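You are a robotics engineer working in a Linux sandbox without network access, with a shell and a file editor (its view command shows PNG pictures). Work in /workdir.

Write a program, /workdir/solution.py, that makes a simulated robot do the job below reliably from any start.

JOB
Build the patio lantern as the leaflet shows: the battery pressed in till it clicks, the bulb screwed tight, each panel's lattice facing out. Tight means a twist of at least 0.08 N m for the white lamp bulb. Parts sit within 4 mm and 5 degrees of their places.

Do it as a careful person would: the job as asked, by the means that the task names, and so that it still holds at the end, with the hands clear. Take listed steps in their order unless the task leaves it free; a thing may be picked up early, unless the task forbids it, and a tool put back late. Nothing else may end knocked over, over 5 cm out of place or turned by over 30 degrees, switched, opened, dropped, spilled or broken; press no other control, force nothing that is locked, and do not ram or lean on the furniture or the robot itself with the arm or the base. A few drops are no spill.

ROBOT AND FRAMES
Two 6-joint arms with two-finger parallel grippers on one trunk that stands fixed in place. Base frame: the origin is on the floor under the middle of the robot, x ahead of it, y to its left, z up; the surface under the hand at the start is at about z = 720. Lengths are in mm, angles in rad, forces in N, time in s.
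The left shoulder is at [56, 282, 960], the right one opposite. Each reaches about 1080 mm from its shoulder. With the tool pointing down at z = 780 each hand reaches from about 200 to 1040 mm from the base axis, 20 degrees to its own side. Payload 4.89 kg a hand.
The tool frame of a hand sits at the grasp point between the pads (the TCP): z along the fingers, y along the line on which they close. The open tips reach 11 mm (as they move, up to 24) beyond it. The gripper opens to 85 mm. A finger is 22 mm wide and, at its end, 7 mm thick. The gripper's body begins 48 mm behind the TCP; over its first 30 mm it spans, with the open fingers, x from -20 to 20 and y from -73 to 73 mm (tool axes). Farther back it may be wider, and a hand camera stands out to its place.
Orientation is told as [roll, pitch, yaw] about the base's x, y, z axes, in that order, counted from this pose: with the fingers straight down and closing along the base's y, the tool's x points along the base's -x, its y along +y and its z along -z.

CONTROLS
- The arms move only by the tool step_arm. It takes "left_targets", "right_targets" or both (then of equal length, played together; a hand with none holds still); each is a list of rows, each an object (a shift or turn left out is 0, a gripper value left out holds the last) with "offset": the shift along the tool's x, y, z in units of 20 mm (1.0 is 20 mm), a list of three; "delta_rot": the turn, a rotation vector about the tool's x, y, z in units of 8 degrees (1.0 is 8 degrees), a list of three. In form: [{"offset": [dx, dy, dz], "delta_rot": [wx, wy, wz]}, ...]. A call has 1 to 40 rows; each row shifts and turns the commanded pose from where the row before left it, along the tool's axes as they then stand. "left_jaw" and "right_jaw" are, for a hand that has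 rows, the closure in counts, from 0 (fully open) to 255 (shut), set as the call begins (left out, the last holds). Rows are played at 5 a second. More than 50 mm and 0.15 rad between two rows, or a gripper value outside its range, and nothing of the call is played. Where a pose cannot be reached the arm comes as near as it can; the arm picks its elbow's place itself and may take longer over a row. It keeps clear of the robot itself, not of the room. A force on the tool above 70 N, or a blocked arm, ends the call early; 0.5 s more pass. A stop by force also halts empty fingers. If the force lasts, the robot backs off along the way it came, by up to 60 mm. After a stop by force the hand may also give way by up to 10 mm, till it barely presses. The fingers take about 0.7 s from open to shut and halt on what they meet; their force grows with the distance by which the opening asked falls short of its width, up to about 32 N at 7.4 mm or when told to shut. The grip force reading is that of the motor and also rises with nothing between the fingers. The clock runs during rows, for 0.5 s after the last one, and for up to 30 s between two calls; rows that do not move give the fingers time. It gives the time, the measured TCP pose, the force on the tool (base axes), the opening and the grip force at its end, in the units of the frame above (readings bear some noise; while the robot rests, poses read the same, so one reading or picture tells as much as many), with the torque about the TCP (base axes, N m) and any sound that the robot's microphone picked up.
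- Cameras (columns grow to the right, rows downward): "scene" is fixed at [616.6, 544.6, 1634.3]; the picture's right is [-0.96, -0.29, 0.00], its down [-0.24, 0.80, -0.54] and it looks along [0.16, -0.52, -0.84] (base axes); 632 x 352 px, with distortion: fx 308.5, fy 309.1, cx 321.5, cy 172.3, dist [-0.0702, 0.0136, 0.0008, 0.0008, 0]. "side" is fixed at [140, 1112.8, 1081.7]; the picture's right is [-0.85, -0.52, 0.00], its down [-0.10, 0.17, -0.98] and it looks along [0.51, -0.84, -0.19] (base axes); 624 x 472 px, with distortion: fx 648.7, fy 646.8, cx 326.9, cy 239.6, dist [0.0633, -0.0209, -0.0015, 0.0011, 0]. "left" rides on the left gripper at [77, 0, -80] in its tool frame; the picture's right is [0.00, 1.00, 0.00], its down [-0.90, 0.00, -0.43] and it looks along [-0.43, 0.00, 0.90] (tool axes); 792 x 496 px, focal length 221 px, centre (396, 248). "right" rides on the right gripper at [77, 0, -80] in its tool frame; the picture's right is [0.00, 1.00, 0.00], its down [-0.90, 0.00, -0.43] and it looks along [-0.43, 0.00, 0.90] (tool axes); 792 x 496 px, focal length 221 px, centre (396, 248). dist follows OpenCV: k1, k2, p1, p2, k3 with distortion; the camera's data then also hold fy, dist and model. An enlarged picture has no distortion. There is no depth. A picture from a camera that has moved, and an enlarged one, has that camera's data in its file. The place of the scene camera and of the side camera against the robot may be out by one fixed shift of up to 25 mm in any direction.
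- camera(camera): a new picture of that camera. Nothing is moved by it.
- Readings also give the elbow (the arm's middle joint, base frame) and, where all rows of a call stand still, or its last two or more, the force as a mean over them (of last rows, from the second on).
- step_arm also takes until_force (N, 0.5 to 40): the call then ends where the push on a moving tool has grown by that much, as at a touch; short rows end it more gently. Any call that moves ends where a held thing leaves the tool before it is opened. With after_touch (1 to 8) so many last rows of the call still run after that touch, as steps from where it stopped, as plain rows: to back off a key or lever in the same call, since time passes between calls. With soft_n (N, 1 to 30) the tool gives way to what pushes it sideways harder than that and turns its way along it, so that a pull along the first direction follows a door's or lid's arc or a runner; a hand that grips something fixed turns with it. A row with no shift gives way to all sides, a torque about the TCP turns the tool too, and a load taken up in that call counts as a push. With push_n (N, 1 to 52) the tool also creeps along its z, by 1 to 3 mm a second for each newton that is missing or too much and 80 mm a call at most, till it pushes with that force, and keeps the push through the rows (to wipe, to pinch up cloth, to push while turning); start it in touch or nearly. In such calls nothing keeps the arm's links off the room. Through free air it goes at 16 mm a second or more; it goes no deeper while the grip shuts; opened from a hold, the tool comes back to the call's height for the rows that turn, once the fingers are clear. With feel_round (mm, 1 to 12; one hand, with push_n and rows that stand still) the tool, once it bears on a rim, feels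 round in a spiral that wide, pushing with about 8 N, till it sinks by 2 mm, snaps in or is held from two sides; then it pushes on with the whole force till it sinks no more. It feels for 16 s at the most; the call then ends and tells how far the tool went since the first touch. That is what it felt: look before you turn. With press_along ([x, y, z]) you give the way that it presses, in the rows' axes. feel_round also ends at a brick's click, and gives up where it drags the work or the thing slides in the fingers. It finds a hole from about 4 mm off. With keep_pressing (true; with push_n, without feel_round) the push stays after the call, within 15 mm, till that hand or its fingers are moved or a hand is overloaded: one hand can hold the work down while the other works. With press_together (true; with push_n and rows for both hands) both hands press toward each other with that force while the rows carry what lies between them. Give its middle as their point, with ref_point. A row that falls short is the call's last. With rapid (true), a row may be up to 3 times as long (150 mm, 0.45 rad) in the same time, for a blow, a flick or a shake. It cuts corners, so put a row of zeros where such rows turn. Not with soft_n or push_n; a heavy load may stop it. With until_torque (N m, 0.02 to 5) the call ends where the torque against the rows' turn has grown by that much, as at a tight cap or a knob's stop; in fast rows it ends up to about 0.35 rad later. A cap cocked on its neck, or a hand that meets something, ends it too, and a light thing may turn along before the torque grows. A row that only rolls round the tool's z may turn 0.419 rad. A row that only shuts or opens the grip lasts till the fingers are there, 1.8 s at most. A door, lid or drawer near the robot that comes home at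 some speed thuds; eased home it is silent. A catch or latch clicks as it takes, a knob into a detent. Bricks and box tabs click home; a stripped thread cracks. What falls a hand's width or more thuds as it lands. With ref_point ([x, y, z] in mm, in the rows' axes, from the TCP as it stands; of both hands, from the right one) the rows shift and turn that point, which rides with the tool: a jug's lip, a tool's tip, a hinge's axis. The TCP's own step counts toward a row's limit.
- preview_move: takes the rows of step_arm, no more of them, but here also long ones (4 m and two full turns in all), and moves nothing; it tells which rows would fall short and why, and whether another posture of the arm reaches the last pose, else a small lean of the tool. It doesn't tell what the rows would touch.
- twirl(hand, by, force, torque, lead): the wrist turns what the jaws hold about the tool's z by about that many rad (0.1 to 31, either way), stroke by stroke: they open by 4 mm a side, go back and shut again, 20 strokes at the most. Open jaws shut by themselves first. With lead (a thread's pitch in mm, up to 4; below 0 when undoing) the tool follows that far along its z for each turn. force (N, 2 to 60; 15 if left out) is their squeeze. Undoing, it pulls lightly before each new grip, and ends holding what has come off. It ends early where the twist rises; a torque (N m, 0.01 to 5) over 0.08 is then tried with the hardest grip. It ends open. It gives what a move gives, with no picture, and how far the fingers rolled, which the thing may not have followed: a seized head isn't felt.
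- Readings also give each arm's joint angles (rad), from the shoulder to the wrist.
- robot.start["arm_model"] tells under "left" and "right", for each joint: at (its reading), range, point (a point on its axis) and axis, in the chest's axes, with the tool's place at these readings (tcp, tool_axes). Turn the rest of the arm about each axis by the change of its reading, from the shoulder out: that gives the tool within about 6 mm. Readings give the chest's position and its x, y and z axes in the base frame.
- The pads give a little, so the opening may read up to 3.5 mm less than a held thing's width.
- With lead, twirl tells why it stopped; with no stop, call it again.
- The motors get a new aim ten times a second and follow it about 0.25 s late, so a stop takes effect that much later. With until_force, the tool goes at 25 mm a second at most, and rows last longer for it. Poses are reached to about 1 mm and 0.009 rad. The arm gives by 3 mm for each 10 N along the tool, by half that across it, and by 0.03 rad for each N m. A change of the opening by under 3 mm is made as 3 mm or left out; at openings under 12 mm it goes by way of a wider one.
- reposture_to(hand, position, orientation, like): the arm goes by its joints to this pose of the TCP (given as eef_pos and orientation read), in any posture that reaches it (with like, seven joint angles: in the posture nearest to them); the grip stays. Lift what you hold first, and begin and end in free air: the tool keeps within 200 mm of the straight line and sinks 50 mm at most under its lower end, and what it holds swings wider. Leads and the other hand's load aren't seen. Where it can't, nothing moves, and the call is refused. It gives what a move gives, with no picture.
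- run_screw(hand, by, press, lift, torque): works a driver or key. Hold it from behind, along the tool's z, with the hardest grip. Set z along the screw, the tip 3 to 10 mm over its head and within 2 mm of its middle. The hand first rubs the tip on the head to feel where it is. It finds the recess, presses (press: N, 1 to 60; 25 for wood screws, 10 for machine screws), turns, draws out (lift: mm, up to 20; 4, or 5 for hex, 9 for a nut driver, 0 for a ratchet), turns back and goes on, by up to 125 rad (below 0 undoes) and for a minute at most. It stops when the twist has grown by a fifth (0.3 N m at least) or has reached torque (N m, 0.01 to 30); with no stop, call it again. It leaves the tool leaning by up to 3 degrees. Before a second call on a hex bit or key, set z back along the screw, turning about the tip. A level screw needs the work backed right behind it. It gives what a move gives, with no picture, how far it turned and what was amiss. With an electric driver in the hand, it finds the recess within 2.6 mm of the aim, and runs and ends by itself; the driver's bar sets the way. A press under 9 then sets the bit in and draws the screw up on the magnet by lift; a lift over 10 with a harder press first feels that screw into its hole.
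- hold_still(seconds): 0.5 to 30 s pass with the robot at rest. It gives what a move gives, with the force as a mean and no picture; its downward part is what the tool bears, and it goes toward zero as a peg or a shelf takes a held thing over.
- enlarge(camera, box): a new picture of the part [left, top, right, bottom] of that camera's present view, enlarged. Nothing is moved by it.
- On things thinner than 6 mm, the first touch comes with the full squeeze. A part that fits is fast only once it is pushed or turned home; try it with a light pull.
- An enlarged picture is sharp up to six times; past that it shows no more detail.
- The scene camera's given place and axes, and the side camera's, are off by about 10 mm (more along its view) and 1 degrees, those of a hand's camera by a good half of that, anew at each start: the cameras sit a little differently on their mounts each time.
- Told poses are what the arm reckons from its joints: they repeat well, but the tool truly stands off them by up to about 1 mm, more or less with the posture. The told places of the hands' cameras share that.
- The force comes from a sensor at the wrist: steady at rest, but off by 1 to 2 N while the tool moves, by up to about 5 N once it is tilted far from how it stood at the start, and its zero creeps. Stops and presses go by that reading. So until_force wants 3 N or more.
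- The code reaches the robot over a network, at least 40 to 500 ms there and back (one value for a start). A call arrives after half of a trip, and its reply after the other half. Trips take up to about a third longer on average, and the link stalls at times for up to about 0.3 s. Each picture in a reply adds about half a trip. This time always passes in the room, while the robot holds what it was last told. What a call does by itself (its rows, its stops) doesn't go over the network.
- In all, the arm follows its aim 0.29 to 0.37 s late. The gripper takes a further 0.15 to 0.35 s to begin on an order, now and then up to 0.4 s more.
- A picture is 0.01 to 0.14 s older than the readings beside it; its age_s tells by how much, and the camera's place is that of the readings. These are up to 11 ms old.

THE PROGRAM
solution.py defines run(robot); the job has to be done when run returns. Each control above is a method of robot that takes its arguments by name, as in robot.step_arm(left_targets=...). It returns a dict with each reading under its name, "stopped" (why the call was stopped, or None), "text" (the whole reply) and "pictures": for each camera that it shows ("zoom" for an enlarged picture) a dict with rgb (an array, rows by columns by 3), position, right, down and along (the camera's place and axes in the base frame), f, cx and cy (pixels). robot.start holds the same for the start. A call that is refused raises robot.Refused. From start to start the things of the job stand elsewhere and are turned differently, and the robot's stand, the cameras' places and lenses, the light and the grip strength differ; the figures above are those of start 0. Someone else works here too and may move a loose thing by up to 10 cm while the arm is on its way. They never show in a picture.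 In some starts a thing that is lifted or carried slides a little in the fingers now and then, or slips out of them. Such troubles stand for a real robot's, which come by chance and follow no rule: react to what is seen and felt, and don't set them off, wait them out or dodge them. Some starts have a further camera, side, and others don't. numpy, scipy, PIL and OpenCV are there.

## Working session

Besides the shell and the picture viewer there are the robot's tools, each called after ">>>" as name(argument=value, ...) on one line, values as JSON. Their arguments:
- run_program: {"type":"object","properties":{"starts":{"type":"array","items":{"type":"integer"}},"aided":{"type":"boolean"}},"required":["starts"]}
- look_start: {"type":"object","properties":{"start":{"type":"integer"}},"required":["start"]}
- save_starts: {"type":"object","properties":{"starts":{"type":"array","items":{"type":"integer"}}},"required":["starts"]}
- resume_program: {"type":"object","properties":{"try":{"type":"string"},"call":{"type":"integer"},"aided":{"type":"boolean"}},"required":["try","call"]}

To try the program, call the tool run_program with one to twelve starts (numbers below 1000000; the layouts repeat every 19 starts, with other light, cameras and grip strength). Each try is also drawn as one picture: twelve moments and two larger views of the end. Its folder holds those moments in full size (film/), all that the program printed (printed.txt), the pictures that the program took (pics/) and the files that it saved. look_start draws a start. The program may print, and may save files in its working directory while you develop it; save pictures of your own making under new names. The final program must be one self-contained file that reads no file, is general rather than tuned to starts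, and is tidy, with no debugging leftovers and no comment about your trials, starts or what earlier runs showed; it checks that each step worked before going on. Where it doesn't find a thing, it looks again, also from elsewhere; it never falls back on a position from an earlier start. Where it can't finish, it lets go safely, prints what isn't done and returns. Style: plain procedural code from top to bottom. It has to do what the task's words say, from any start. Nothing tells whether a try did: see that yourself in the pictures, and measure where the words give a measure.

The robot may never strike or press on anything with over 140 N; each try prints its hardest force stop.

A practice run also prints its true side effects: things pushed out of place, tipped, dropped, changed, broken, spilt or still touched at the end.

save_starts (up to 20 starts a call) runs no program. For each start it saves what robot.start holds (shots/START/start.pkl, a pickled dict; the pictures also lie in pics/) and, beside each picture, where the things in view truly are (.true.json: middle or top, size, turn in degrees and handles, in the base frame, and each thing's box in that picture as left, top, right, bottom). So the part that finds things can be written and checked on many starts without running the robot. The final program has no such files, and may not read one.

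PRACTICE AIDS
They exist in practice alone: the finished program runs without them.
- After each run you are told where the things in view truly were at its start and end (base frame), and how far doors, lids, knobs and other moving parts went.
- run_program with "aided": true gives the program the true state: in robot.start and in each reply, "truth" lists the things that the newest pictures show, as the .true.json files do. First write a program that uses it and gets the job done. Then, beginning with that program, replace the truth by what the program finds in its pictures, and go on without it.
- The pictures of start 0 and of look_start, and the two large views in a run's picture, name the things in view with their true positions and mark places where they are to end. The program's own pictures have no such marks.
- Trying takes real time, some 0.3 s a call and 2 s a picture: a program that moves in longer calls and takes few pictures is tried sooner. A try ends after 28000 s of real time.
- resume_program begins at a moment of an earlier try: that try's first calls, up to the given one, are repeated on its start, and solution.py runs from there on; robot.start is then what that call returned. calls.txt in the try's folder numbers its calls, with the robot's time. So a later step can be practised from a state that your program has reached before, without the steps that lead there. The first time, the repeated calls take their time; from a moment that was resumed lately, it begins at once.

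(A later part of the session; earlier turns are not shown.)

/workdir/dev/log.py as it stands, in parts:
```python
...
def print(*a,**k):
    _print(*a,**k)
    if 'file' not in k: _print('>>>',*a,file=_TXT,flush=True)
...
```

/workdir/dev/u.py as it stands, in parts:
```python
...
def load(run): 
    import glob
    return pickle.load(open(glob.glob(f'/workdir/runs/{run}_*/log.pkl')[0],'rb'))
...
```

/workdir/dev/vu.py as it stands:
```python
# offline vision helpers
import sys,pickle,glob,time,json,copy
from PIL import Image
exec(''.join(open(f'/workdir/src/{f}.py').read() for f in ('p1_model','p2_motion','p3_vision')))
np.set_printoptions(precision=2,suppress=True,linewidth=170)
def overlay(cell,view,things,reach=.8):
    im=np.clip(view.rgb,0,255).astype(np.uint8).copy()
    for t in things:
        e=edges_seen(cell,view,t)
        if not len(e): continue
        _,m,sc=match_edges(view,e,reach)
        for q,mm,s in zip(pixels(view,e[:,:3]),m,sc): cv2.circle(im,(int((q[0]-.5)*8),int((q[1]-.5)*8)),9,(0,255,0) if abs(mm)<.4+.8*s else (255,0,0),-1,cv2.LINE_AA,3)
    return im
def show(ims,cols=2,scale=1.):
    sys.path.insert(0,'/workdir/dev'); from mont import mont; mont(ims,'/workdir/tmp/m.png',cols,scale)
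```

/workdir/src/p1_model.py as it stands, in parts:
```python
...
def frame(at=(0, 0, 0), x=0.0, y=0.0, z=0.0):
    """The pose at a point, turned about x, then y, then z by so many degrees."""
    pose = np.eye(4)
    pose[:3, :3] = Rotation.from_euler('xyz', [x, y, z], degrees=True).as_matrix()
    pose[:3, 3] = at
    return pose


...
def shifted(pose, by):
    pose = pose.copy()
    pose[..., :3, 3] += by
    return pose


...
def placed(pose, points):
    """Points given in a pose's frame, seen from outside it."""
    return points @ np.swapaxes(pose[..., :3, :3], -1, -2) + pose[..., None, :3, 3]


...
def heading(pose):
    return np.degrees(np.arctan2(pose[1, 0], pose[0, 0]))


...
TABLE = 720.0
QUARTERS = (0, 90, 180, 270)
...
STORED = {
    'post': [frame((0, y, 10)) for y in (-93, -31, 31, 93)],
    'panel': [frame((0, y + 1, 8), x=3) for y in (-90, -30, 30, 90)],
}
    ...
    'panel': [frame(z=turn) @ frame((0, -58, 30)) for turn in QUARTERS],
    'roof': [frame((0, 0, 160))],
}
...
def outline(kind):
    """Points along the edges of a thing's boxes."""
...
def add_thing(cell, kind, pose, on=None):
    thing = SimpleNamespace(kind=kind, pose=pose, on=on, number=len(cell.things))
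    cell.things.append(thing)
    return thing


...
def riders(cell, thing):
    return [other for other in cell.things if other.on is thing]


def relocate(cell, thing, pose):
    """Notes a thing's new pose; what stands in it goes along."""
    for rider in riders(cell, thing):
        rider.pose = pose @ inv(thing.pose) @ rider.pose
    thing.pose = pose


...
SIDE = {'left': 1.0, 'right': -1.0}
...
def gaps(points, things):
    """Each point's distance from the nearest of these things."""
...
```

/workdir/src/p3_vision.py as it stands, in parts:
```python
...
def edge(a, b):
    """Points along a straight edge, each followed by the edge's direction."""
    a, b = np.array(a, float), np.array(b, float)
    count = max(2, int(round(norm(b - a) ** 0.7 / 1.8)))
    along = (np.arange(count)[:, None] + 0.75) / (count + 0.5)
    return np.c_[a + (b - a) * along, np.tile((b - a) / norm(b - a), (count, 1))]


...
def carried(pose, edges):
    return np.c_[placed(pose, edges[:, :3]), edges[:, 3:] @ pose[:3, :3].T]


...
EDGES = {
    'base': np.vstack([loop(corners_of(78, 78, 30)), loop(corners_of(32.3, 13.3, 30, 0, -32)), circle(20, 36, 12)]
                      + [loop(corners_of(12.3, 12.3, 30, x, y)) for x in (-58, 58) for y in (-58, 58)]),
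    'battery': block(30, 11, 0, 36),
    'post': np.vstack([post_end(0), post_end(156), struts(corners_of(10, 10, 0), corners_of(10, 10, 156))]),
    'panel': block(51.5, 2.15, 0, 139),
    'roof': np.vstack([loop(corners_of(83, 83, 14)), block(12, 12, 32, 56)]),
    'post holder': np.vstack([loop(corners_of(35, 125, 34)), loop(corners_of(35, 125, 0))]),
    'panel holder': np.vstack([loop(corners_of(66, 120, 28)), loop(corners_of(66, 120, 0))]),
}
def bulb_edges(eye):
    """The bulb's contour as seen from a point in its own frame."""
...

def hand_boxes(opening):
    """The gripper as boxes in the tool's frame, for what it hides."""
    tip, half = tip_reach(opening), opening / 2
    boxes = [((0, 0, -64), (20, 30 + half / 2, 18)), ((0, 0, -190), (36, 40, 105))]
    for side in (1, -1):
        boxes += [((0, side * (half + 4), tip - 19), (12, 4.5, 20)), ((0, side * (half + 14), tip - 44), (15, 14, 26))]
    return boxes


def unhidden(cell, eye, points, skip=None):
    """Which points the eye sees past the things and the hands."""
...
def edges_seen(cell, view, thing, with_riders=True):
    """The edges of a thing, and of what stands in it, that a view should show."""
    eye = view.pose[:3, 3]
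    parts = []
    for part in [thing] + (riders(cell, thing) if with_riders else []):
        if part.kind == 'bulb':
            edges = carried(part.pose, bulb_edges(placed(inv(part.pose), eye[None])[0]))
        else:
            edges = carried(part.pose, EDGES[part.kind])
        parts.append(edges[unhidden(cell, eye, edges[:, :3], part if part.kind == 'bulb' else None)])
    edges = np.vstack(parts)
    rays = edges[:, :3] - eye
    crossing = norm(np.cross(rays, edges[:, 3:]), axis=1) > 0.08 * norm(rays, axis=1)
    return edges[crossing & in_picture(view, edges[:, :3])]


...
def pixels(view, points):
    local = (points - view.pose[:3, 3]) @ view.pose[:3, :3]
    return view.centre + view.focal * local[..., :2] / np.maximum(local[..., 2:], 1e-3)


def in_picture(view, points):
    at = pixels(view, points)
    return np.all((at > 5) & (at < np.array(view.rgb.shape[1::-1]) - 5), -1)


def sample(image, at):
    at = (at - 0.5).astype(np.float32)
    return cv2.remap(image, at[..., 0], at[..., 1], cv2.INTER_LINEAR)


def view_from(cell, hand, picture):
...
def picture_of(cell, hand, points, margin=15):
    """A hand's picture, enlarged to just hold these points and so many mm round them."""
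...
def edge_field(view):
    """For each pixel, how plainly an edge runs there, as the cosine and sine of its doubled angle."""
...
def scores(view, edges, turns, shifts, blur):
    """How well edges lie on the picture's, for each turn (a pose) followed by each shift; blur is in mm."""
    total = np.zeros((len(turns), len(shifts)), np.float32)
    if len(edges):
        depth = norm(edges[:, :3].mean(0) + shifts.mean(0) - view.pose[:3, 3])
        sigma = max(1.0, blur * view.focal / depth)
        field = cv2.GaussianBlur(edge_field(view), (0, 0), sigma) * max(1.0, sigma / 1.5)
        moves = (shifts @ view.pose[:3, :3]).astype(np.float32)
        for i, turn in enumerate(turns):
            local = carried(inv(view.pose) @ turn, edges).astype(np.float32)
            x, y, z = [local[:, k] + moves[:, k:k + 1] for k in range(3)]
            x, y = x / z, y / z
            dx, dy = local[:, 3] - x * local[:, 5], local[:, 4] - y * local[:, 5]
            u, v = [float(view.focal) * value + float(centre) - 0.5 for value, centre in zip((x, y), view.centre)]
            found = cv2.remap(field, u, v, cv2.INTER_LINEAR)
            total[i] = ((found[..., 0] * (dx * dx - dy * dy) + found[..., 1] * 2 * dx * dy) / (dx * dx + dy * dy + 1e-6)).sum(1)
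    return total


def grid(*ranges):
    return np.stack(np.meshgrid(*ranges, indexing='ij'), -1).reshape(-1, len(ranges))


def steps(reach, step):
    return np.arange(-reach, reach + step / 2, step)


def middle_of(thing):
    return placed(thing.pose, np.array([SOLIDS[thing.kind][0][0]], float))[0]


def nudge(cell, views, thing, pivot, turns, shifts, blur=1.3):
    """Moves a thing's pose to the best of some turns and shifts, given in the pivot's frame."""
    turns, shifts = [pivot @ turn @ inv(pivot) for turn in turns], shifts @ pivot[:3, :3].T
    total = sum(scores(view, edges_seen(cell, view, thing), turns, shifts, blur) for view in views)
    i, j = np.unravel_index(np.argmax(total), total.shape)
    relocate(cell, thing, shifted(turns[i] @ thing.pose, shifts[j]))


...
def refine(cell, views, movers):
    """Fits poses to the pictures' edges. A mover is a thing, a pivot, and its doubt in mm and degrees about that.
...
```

View /workdir/tmp/m2.png

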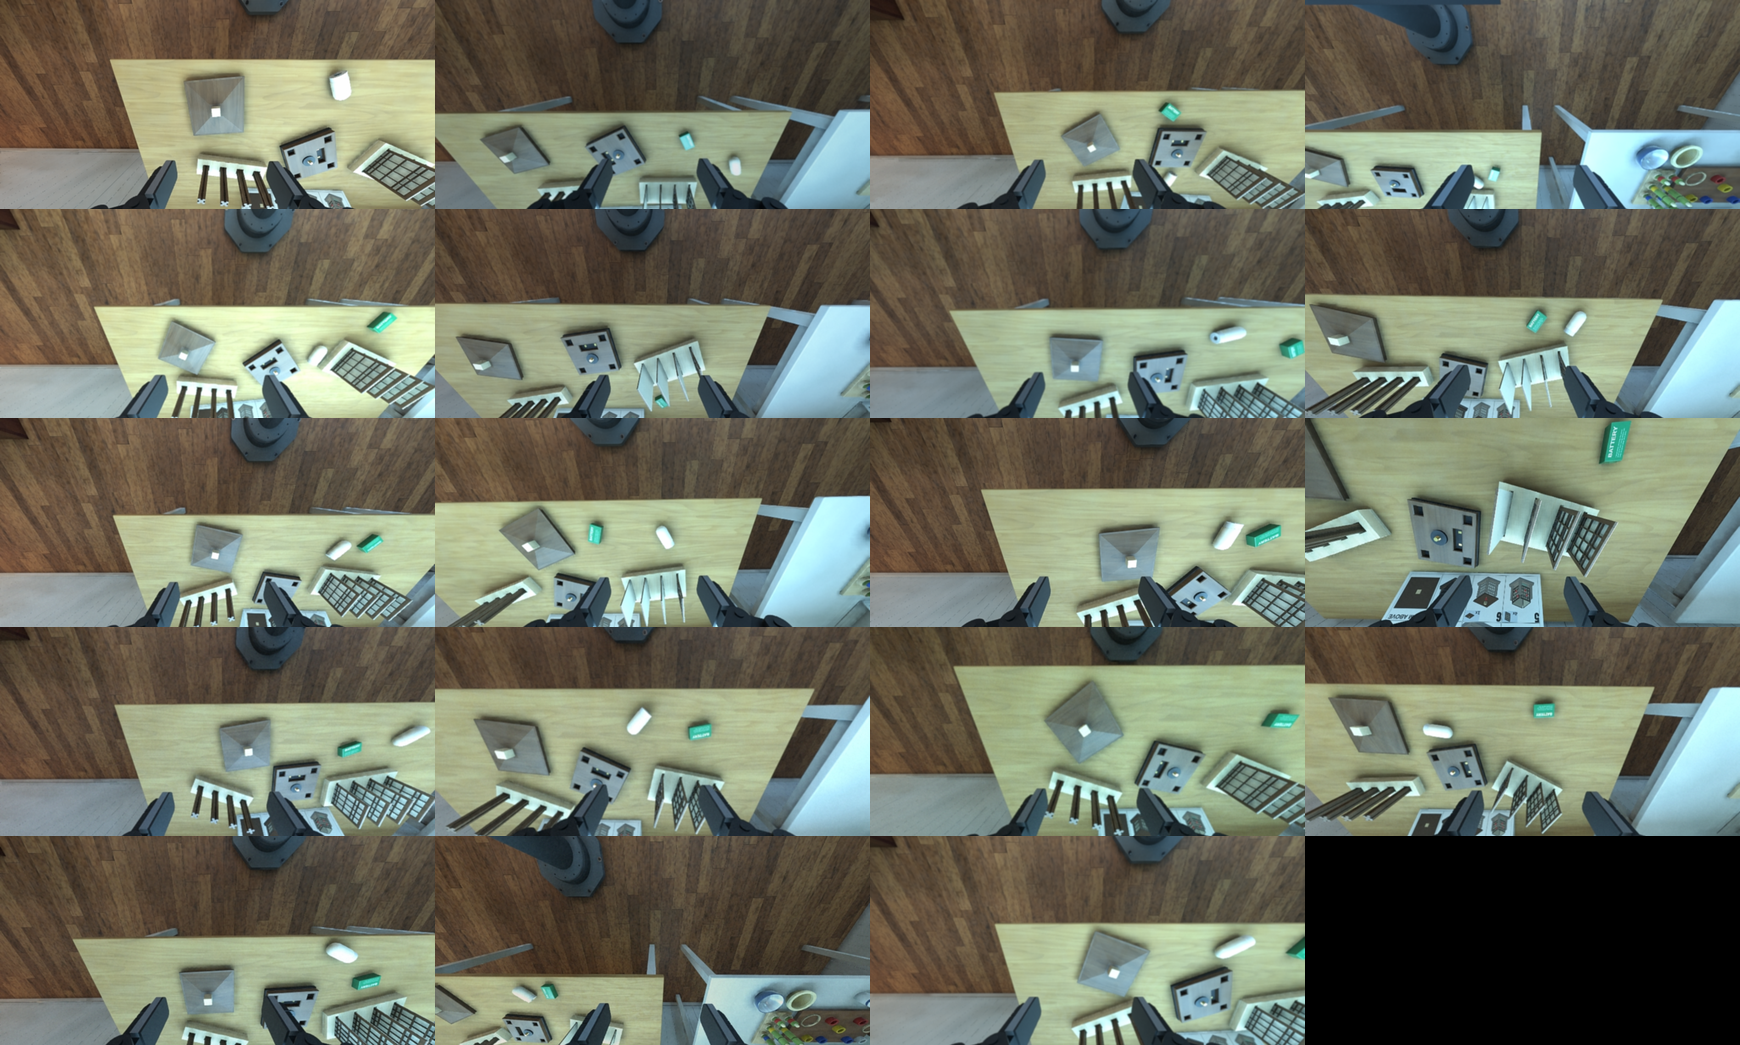

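View /workdir/tmp/m.png

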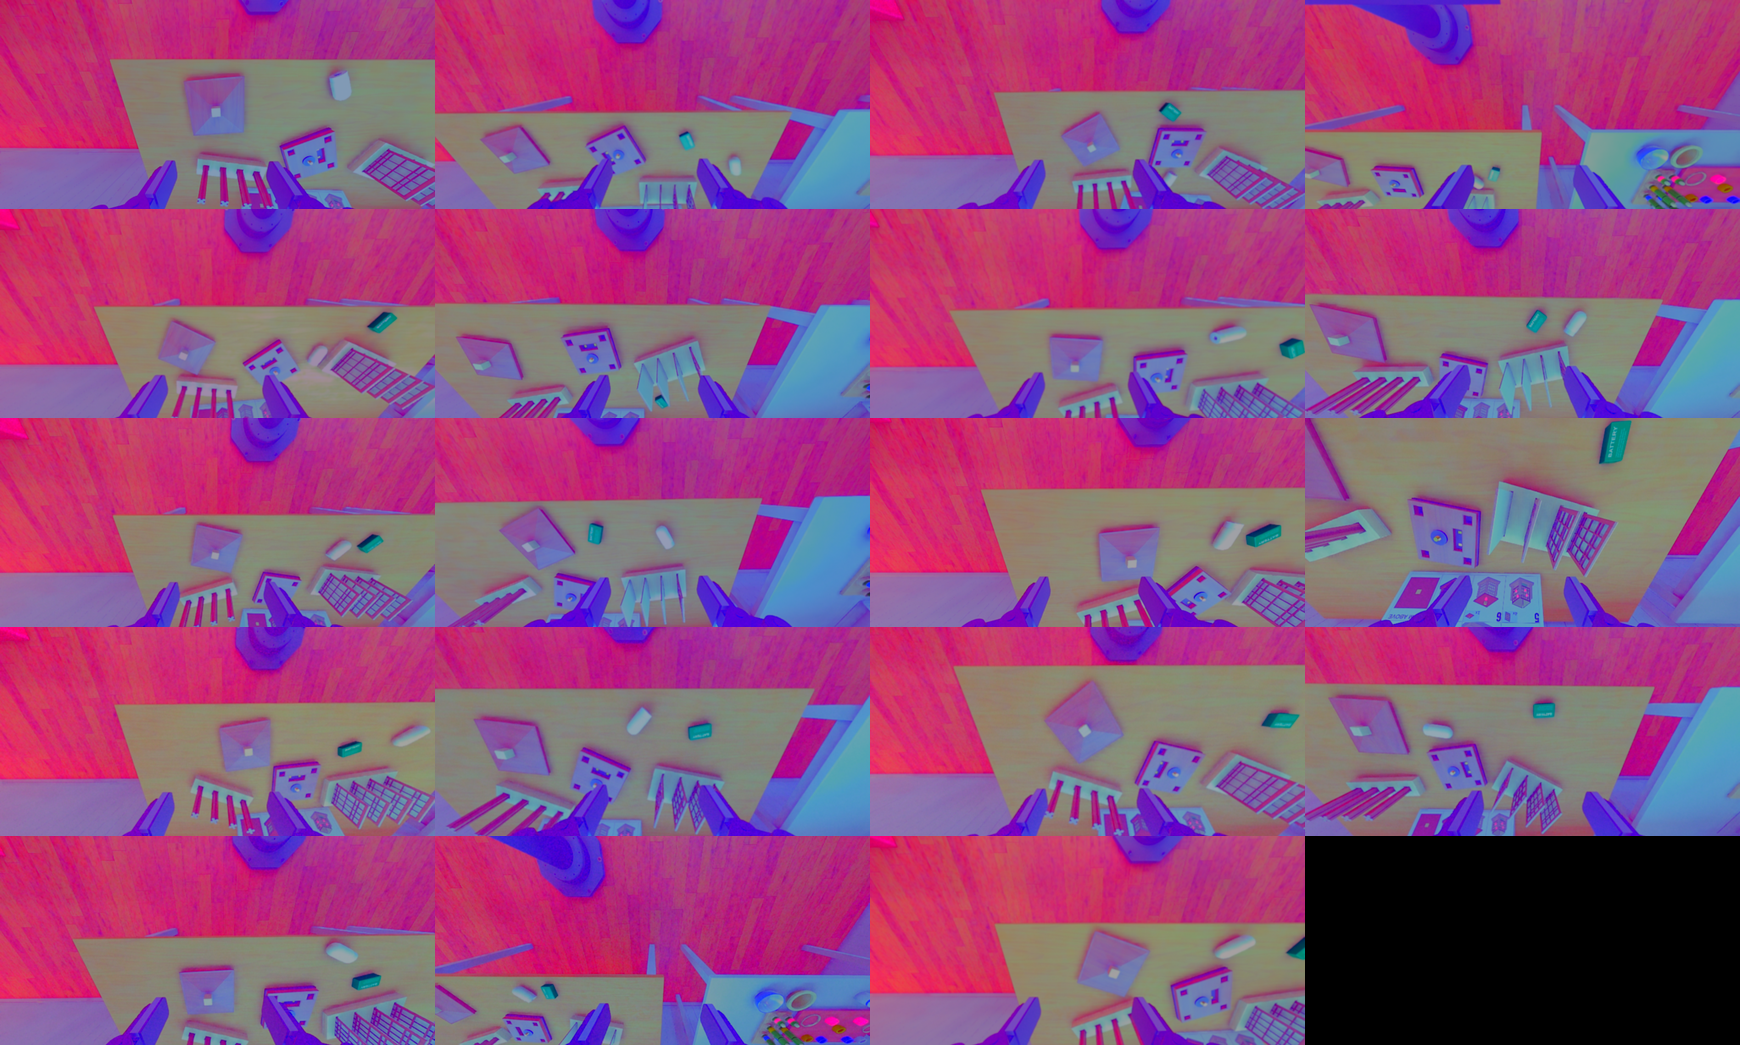

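```bash
cd /workdir && sed -i 's/\[frame((0, 0, 160))\]/[frame((0, 0, 159))]/' src/p1_model.py && cat > src/p3b_looking.py <<'E'

# ---------------------------------------------------------------- finding things

# The ways a thing can rest on the table, each with the turn about the vertical that leaves its edges the same.
RESTING = {
    'base': [(frame(), 90)],
    'roof': [(frame(), 90)],
    'post holder': [(frame(), 180)],
    'panel holder': [(frame(), 180)],
    'battery': [(frame((0, 18, 11), x=90), 180), (frame(), 180), (frame((-18, 0, 30), y=90), 180)],
    'bulb': [(frame((0, 37, 18), x=90), 360), (frame(), 5)],
    'post': [(frame((0, 78, 10), x=90), 180), (frame(), 90)],
    'panel': [(frame((0, 69.5, 2.15), x=90), 180)],
}


def colours_at(view, points):
    return sample(view.rgb, pixels(view, points)[None])[0]


def tints(view, points):
    """How much redder, brighter and bluer than the table the picture is at these points."""
    spots = grid(np.arange(560, 900, 15.0), np.arange(-500, 500, 15.0), [TABLE])
    table = np.median(colours_at(view, spots[in_picture(view, spots)]), 0)
    red, green, blue = np.log((colours_at(view, points) + 8) / (table + 8)).T
    return red - green, green, blue - green


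def table_seen(view):
    """Points along the rim of the table's colour in a view."""
    xs, ys = np.arange(330, 1300, 10.0), np.arange(-800, 800, 10.0)
    spots = grid(xs, ys, [TABLE])
    redder, brighter, bluer = tints(view, spots)
    wooden = in_picture(view, spots) & (abs(redder) < 0.1) & (brighter > -0.6) & (bluer < 0.1)
    wooden = cv2.morphologyEx(wooden.reshape(len(xs), -1).astype(np.uint8), cv2.MORPH_OPEN, np.ones((3, 3)))
    _, labels, sizes, _ = cv2.connectedComponentsWithStats(wooden)
    return spots[labels.ravel() == 1 + np.argmax(sizes[1:, cv2.CC_STAT_AREA]), :2]


def inside_table(cell, points):
    """How far each point lies inside the table's edge."""
    return np.array([cv2.pointPolygonTest(cell.table, (float(x), float(y)), True) for x, y in points[:, :2]])


def likely_spots(cell, view, thing, height):
    """Free places on the table where the colour at that height could be the thing's."""
    step = 8.0 if thing.kind in ('base', 'roof', 'post holder', 'panel holder') else 4.0
    (x0, y0), (x1, y1) = cell.table.min(0), cell.table.max(0)
    spots = grid(np.arange(x0, x1, step), np.arange(y0, y1, step), [TABLE + height])
    spots = spots[in_picture(view, spots)]
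    redder, brighter, bluer = tints(view, spots)
    spots = spots[{'battery': redder < -0.15, 'bulb': (brighter > 0) & (bluer > 0.04), 'post': brighter < -0.25}.get(
        thing.kind, np.ones(len(spots), bool))]
    known = [other for other in cell.things if other.on is None and other.kind != 'leaflet']
    spots = spots[(gaps(spots, known) > 8) & unhidden(cell, view.pose[:3, 3], spots + (0, 0, 30))]
    return spots[inside_table(cell, spots) > 0] - (0, 0, height)


def candidates(cell, view, thing):
    """The poses on the table in which a thing's edges best suit a view, each with its merit."""
    found = []
    for attitude, period in RESTING[thing.kind]:
        relocate(cell, thing, attitude)
        edges = np.vstack([edges_of(part, np.array([0, 0, 2000.0])) for part in [thing] + riders(cell, thing)])
        edges = edges[edges[:, 2] > 1]
        spots = likely_spots(cell, view, thing, middle_of(thing)[2])
        turns = [frame(z=yaw) for yaw in range(0, period, 5)]
        if len(spots):
            merits = scores(view, edges, turns, spots, 3) / len(edges)
            for _ in range(3):
                i, j = np.unravel_index(np.argmax(merits), merits.shape)
                found.append((merits[i, j], view, shifted(turns[i] @ attitude, spots[j])))
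                merits[:, norm(spots - spots[j], axis=1) < 20] = -1
    return found


def close_up(cell, hand, things, margin=15):
    parts = things + [rider for thing in things for rider in riders(cell, thing)]
    return picture_of(cell, hand, np.vstack([placed(part.pose, outline(part.kind)) for part in parts]), margin)


def fit_resting(cell, views, thing, reach):
    """Fits a thing that rests within so many mm of its noted pose, and tells how well."""
    turns = [frame(z=yaw) for yaw in steps(6, 1.5)]
    nudge(cell, views, thing, frame(middle_of(thing)), turns, grid(steps(reach, 1.5), steps(reach, 1.5), [0]))
    return refine(cell, views, [(thing, frame(middle_of(thing)), (3, 3, 0.3, 0.05, 0.05, 3))])[0]


def right_way_round(cell, views, thing):
    """Fits each of the poses in which a thing looks much the same and keeps the best."""
    pivot, start, fits = frame(middle_of(thing)), thing.pose, []
    for turn in {'base': QUARTERS, 'bulb': (0, 180)}.get(thing.kind, (0,)):
        relocate(cell, thing, pivot @ frame(z=turn) @ inv(pivot) @ start)
        fits.append((fit_resting(cell, views, thing, 12), thing.pose))
    merit, pose = max(fits, key=lambda fit: fit[0])
    relocate(cell, thing, pose)
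    return merit


def search(cell, views, thing):
    """Looks for a lost thing all over the table, and tells whether a close-up bears it out."""
    found = [entry for view in views for entry in candidates(cell, view, thing)]
    for _, view, pose in sorted(found, key=lambda entry: -entry[0])[:4]:
        thing.on = None
        relocate(cell, thing, pose)
        if right_way_round(cell, [close_up(cell, view.hand, [thing], 25)], thing) > 0.6:
            return True
        thing.on = 'lost'
    relocate(cell, thing, frame())
    return False
E
python3 - <<'E'
import re
p='/workdir/src/p3_vision.py'; s=open(p).read()
s=s.replace('''def hand_boxes(opening):''','''def edges_of(thing, eye):
    return carried(thing.pose, bulb_edges(placed(inv(thing.pose), eye[None])[0]) if thing.kind == 'bulb' else EDGES[thing.kind])


def hand_boxes(opening):''')
s=s.replace('''        if part.kind == 'bulb':
            edges = carried(part.pose, bulb_edges(placed(inv(part.pose), eye[None])[0]))
        else:
            edges = carried(part.pose, EDGES[part.kind])
''','''        edges = edges_of(part, eye)
''')
open(p,'w').write(s)
E
sed -i "s/('p1_model','p2_motion','p3_vision')/('p1_model','p2_motion','p3_vision','p3b_looking')/" dev/vu.py
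cat > tmp/t3.py <<'E'
exec(open('/workdir/dev/vu.py').read())
def mk(reading):
    c=SimpleNamespace(reading=reading,mount_error={h:np.eye(4) for h in SIDE},things=[])
    for k in ('base','roof','post holder','panel holder','battery','bulb'):
        t=add_thing(c,k,frame(),'lost')
        for s in STORED.get(k.split()[0],[]) if 'holder' in k else []: add_thing(c,k.split()[0],s,t)
    return c
NAMES={'base':'lantern base','battery':'green battery pack','bulb':'white lamp bulb','post':'grooved post','panel':'lattice panel','roof':'lantern roof','post holder':'post holder','panel holder':'panel holder'}
ims=[]
for s in map(int,sys.argv[1:]):
    L=dict(pickle.load(open(f'/workdir/runs/008_start{s}/log.pkl','rb')))
    c=mk(L['swing']); V={h:view_from(c,h,L['survey_'+h]['pictures']['zoom']) for h in SIDE}; W={h:view_from(c,h,L['wide_'+h]['pictures'][h]) for h in SIDE}
    T=L['wide_left']['truth']+L['wide_right']['truth']
    c.table=cv2.convexHull(np.vstack([table_seen(v) for v in W.values()]).astype(np.float32))[:,0]
    print(s,c.table.min(0),c.table.max(0))
    fits={h:[] for h in SIDE}
    for t in [t for t in c.things if t.on=='lost']:
        t0=time.time(); f=sorted([e for v in V.values() for e in candidates(c,v,t)],key=lambda e:-e[0]); dt=time.time()-t0
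        out=[]; best=None
        for m,v,P in f[:4]:
            t.on=None; relocate(c,t,P); a=right_way_round(c,[v],t); out.append(f'{m:.2f}/{a:.2f}{v.hand[0]}{middle_of(t)[:2].round()}')
            if best is None: best=(t.pose,v)
        if best: relocate(c,t,best[0]); t.on=None; fits[best[1].hand].append(t)
        tr=[x for x in T if x['name']==NAMES[t.kind]]
        print('  ',t.kind,f'{dt:.1f}s',(tr[0]['centre'][:2],tr[0]['yaw']) if tr else None,round(heading(t.pose)),*out)
    ims+=[overlay(c,V[h],fits[h]) for h in SIDE]
show(ims)
E
python3 tmp/t3.py 0 5
```

```text
0 [ 560. -570.] [1260.  700.]
   base 0.9s ([859.0, 39.0], -154.0) -154 0.53/0.89l[858.  47.] 0.52/0.92r[858.  48.] 0.27/0.74r[903. 358.] 0.26/0.39l[908. -58.]
   roof 0.5s ([689.0, -293.0], 5.0) 44 0.45/0.58l[ 917. -315.] 0.44/0.99r[ 686. -284.] 0.42/0.56r[876. 306.] 0.41/0.62l[ 928. -326.]
   post holder 4.3s None 40 0.39/0.57l[ 881. -230.] 0.38/0.70l[ 971. -189.] 0.38/0.74l[ 918. -171.] 0.30/0.68r[ 915. -170.]
   panel holder 4.7s None 159 0.41/0.58l[894. 346.] 0.38/0.58l[ 988. -237.] 0.37/0.54l[ 997. -243.] 0.34/0.44r[ 962. -237.]
   battery 0.1s ([652.0, 397.0], 61.0) 165 0.76/0.67l[650. 407.] 0.73/1.00l[650. 408.] 0.50/0.77l[645. 398.] 0.48/0.63r[ 917. -171.]
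   bulb 0.2s ([627.0, 47.0], -59.0) 123 0.70/0.84l[624.  53.] 0.62/0.89r[625.  57.] 0.56/0.62l[ 973. -222.] 0.53/0.25l[643.  62.]
5 [ 520. -740.] [1220.  530.]
   base 1.0s ([679.0, -66.0], -81.0) -81 0.53/0.81r[691. -68.] 0.51/0.66l[683. -70.] 0.26/0.43r[ 716. -449.] 0.24/0.37l[721. 259.]
   roof 0.6s ([712.0, -454.0], 81.0) 81 0.52/0.86r[ 724. -455.] 0.35/0.44r[ 968. -423.] 0.34/0.43r[ 990. -433.] 0.31/0.47l[751. 226.]
   post holder 5.0s None 11 0.50/0.87r[ 922. -345.] 0.44/0.68l[ 949. -316.] 0.42/0.60l[ 928. -291.] 0.40/0.69r[ 931. -349.]
   panel holder 5.0s None 22 0.57/0.93l[734. 214.] 0.46/0.71l[712. 270.] 0.39/0.66l[757. 159.] 0.38/0.34r[ 980. -358.]Traceback (most recent call last):
  File "/workdir/tmp/t3.py", line 18, in <module>
    t0=time.time(); f=sorted([e for v in V.values() for e in candidates(c,v,t)],key=lambda e:-e[0]); dt=time.time()-t0
                                                             ~~~~~~~~~~^^^^^^^
  File "<string>", line 768, in candidates
  File "<string>", line 753, in likely_spots
  File "<string>", line 727, in tints
  File "<string>", line 720, in colours_at
  File "<string>", line 560, in sample
cv2.error: OpenCV(4.12.0) /io/opencv/modules/imgproc/src/imgwarp.cpp:1713: error: (-215:Assertion failed) dst.cols < SHRT_MAX && dst.rows < SHRT_MAX && src.cols < SHRT_MAX && src.rows < SHRT_MAX in function 'remap'
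```

View /workdir/tmp/m.png

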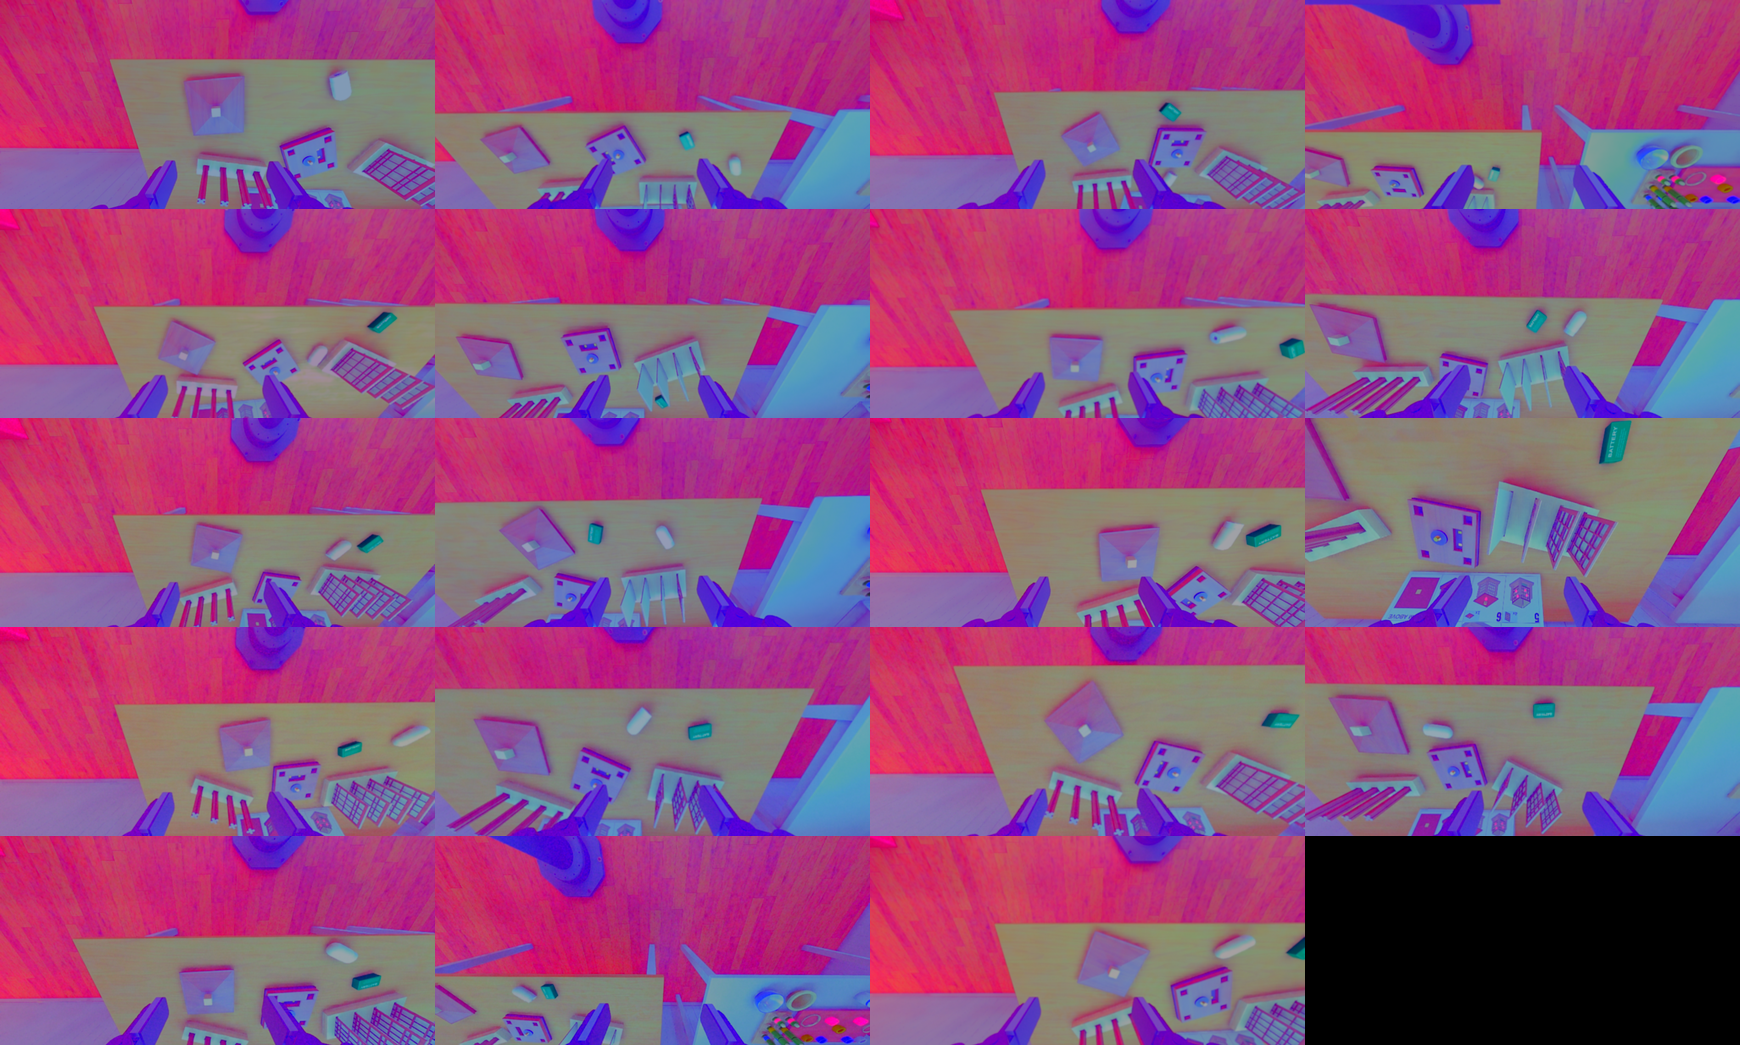

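```bash
cd /workdir && python3 - <<'E'
p='/workdir/src/p3_vision.py'; s=open(p).read()
s=s.replace('''        field = cv2.GaussianBlur(edge_field(view), (0, 0), sigma) * max(1.0, sigma / 1.5)
''','''        field = cv2.GaussianBlur(edge_field(view), (0, 0), sigma) - 0.7 * cv2.GaussianBlur(edge_field(view), (0, 0), 2.5 * sigma)
        field *= max(1.5, sigma)
        field /= np.hypot(1, norm(field, axis=2, keepdims=True))
''')
open(p,'w').write(s)
p='/workdir/src/p3b_looking.py'; s=open(p).read()
s=s.replace('''    return sample(view.rgb, pixels(view, points)[None])[0]''','''    column, row = np.clip(pixels(view, points), 0, np.array(view.rgb.shape[1::-1]) - 1).astype(int).T
    return view.rgb[row, column]''')
open(p,'w').write(s)
p='/workdir/tmp/t3.py'; s=open(p).read()
s=s.replace("if best is None: best=(t.pose,v)","if best is None or a>best[2]: best=(t.pose,v,a)").replace("dt=time.time()-t0\n","dt=time.time()-t0; t0=time.time()\n").replace("f'{dt:.1f}s'","f'{dt:.1f}+{time.time()-t0:.1f}s'")
open(p,'w').write(s)
E
python3 tmp/t3.py 0 5
```

```text
0 [ 560. -570.] [1260.  700.]
   base 0.8+0.5s ([859.0, 39.0], -154.0) -155 0.38/0.92r[858.  48.] 0.37/0.89l[858.  47.] 0.21/0.74r[903. 358.] 0.17/0.61r[862. 291.]
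   roof 0.5+0.1s ([689.0, -293.0], 5.0) 4 0.28/0.99r[ 686. -284.] 0.28/0.55r[876. 305.] 0.27/0.52r[899. 297.] 0.26/0.62l[ 915. -319.]
   post holder 3.3+0.2s None 171 0.26/0.90r[ 906. -232.] 0.26/0.68l[ 921. -277.] 0.25/0.69l[ 953. -284.] 0.25/0.68l[ 958. -321.]
   panel holder 3.2+0.3s None 159 0.23/0.58l[894. 346.] 0.19/0.51r[ 956. -239.] 0.19/0.54l[916. 402.] 0.17/0.53l[930. 344.]
   battery 0.2+0.1s ([652.0, 397.0], 61.0) 61 0.53/1.00l[650. 408.] 0.51/0.65l[650. 407.] 0.34/0.76l[642. 406.] 0.34/0.77l[645. 399.]
   bulb 0.2+0.2s ([627.0, 47.0], -59.0) 123 0.50/0.84l[624.  53.] 0.42/0.89r[625.  57.] 0.42/0.46l[632.  74.] 0.36/0.35r[634.  48.]
5 [ 520. -740.] [1220.  530.]
   base 0.8+0.5s ([679.0, -66.0], -81.0) -81 0.34/0.81r[691. -68.] 0.32/0.66l[683. -70.] 0.15/0.43r[ 716. -449.] 0.15/0.62r[1052. -182.]
   roof 0.5+0.1s ([712.0, -454.0], 81.0) 81 0.33/0.86r[ 724. -455.] 0.23/0.45r[ 983. -430.] 0.23/0.44r[ 968. -423.] 0.20/0.38l[684. 309.]
   post holder 3.6+0.3s None 11 0.25/0.87r[ 922. -345.] 0.23/0.22r[ 536. -369.] 0.23/0.22r[536. -71.] 0.21/0.68l[ 949. -316.]
   panel holder 3.8+0.3s None 22 0.35/0.93l[734. 214.] 0.29/0.71l[712. 270.] 0.24/0.65l[757. 159.] 0.21/0.75r[741. 212.]
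   battery 0.2+0.1s ([935.0, 193.0], 35.0) 35 0.57/0.76r[945. 190.] 0.46/0.92l[941. 191.] 0.37/0.72l[ 881. -128.] 0.34/0.57l[ 877. -124.]
   bulb 0.2+0.2s ([890.0, -135.0], -132.0) -130 0.48/0.83r[ 897. -133.] 0.47/1.00l[ 888. -134.] 0.45/0.52r[ 888. -151.] 0.44/1.00l[ 888. -134.]
```

View /workdir/tmp/m.png

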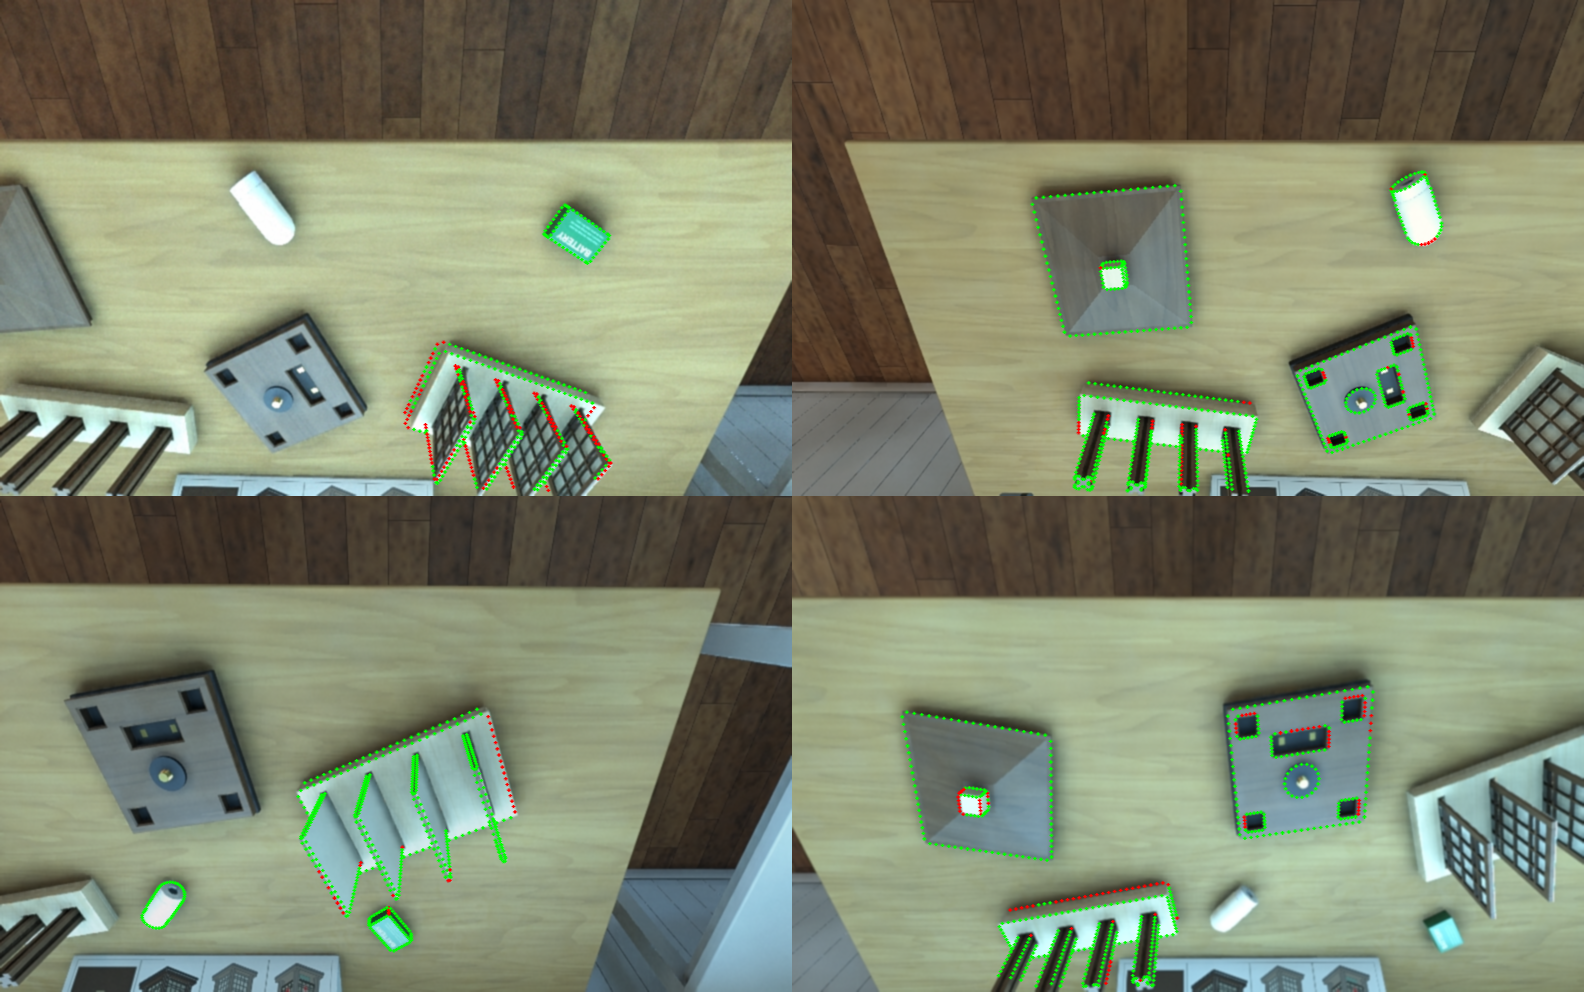

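```bash
cd /workdir && python3 - <<'E'
import json,glob,numpy as np
for s in range(19):
    th={}
    for f in sorted(glob.glob(f'shots/{s}/pics/*.true.json')):
        for t in json.load(open(f))['things']: th[t['name']]=t
    if 'leaflet' in th: print(s,{k:v for k,v in th['leaflet'].items() if k!='box'})
E
grep -h -i leaflet runs/012_start*/printed.txt | head -3; python3 - <<'E'
import pickle,glob
for f in glob.glob('/workdir/runs/00[2-8]*/log.pkl'):
    L=pickle.load(open(f,'rb'))
    for n,e in L:
        t=[x for x in e.get('truth',[]) if x['name']=='leaflet']
        if t: print(f,t[0]); break
E
```

```text
11 {'name': 'leaflet', 'centre': [966.0, 89.0, 853.0], 'size': [420.0, 193.0, 265.0], 'yaw': -91.0, 'tilt': 0, 'foot_top_z': [720.0, 985.0]}
/workdir/runs/005_start14/log.pkl {'name': 'leaflet', 'centre': [979.0, 13.0, 853.0], 'size': [420.0, 193.0, 265.0], 'yaw': -89.0, 'tilt': 0, 'foot_top_z': [720.0, 985.0]}
/workdir/runs/007_start14/log.pkl {'name': 'leaflet', 'centre': [979.0, 13.0, 853.0], 'size': [420.0, 193.0, 265.0], 'yaw': -89.0, 'tilt': 0, 'foot_top_z': [720.0, 985.0]}
/workdir/runs/004_start1/log.pkl {'name': 'leaflet', 'centre': [1125.0, 93.0, 853.0], 'size': [420.0, 193.0, 265.0], 'yaw': -88.0, 'tilt': 0, 'foot_top_z': [720.0, 985.0]}
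/workdir/runs/003_start0/log.pkl {'name': 'leaflet', 'centre': [1132.0, 38.0, 853.0], 'size': [420.0, 193.0, 265.0], 'yaw': -91.0, 'tilt': 0, 'foot_top_z': [720.0, 985.0]}
/workdir/runs/006_start7/log.pkl {'name': 'leaflet', 'centre': [1021.0, 38.0, 853.0], 'size': [420.0, 193.0, 265.0], 'yaw': -91.0, 'tilt': 0, 'foot_top_z': [720.0, 985.0]}
```

```bash
cd /workdir && cat > tmp/t4.py <<'E'
exec(open('/workdir/dev/vu.py').read())
ims=[]
for f in ['shots/0/pics/000_side.png','shots/11/pics/000_side.png','shots/11/pics/000_scene.png','shots/11/pics/000_left.png']:
    try: ims.append(np.array(Image.open(f).convert('RGB')))
    except Exception as e: print(e)
show(ims)
E
python3 tmp/t4.py
```

```text
(no output)
```

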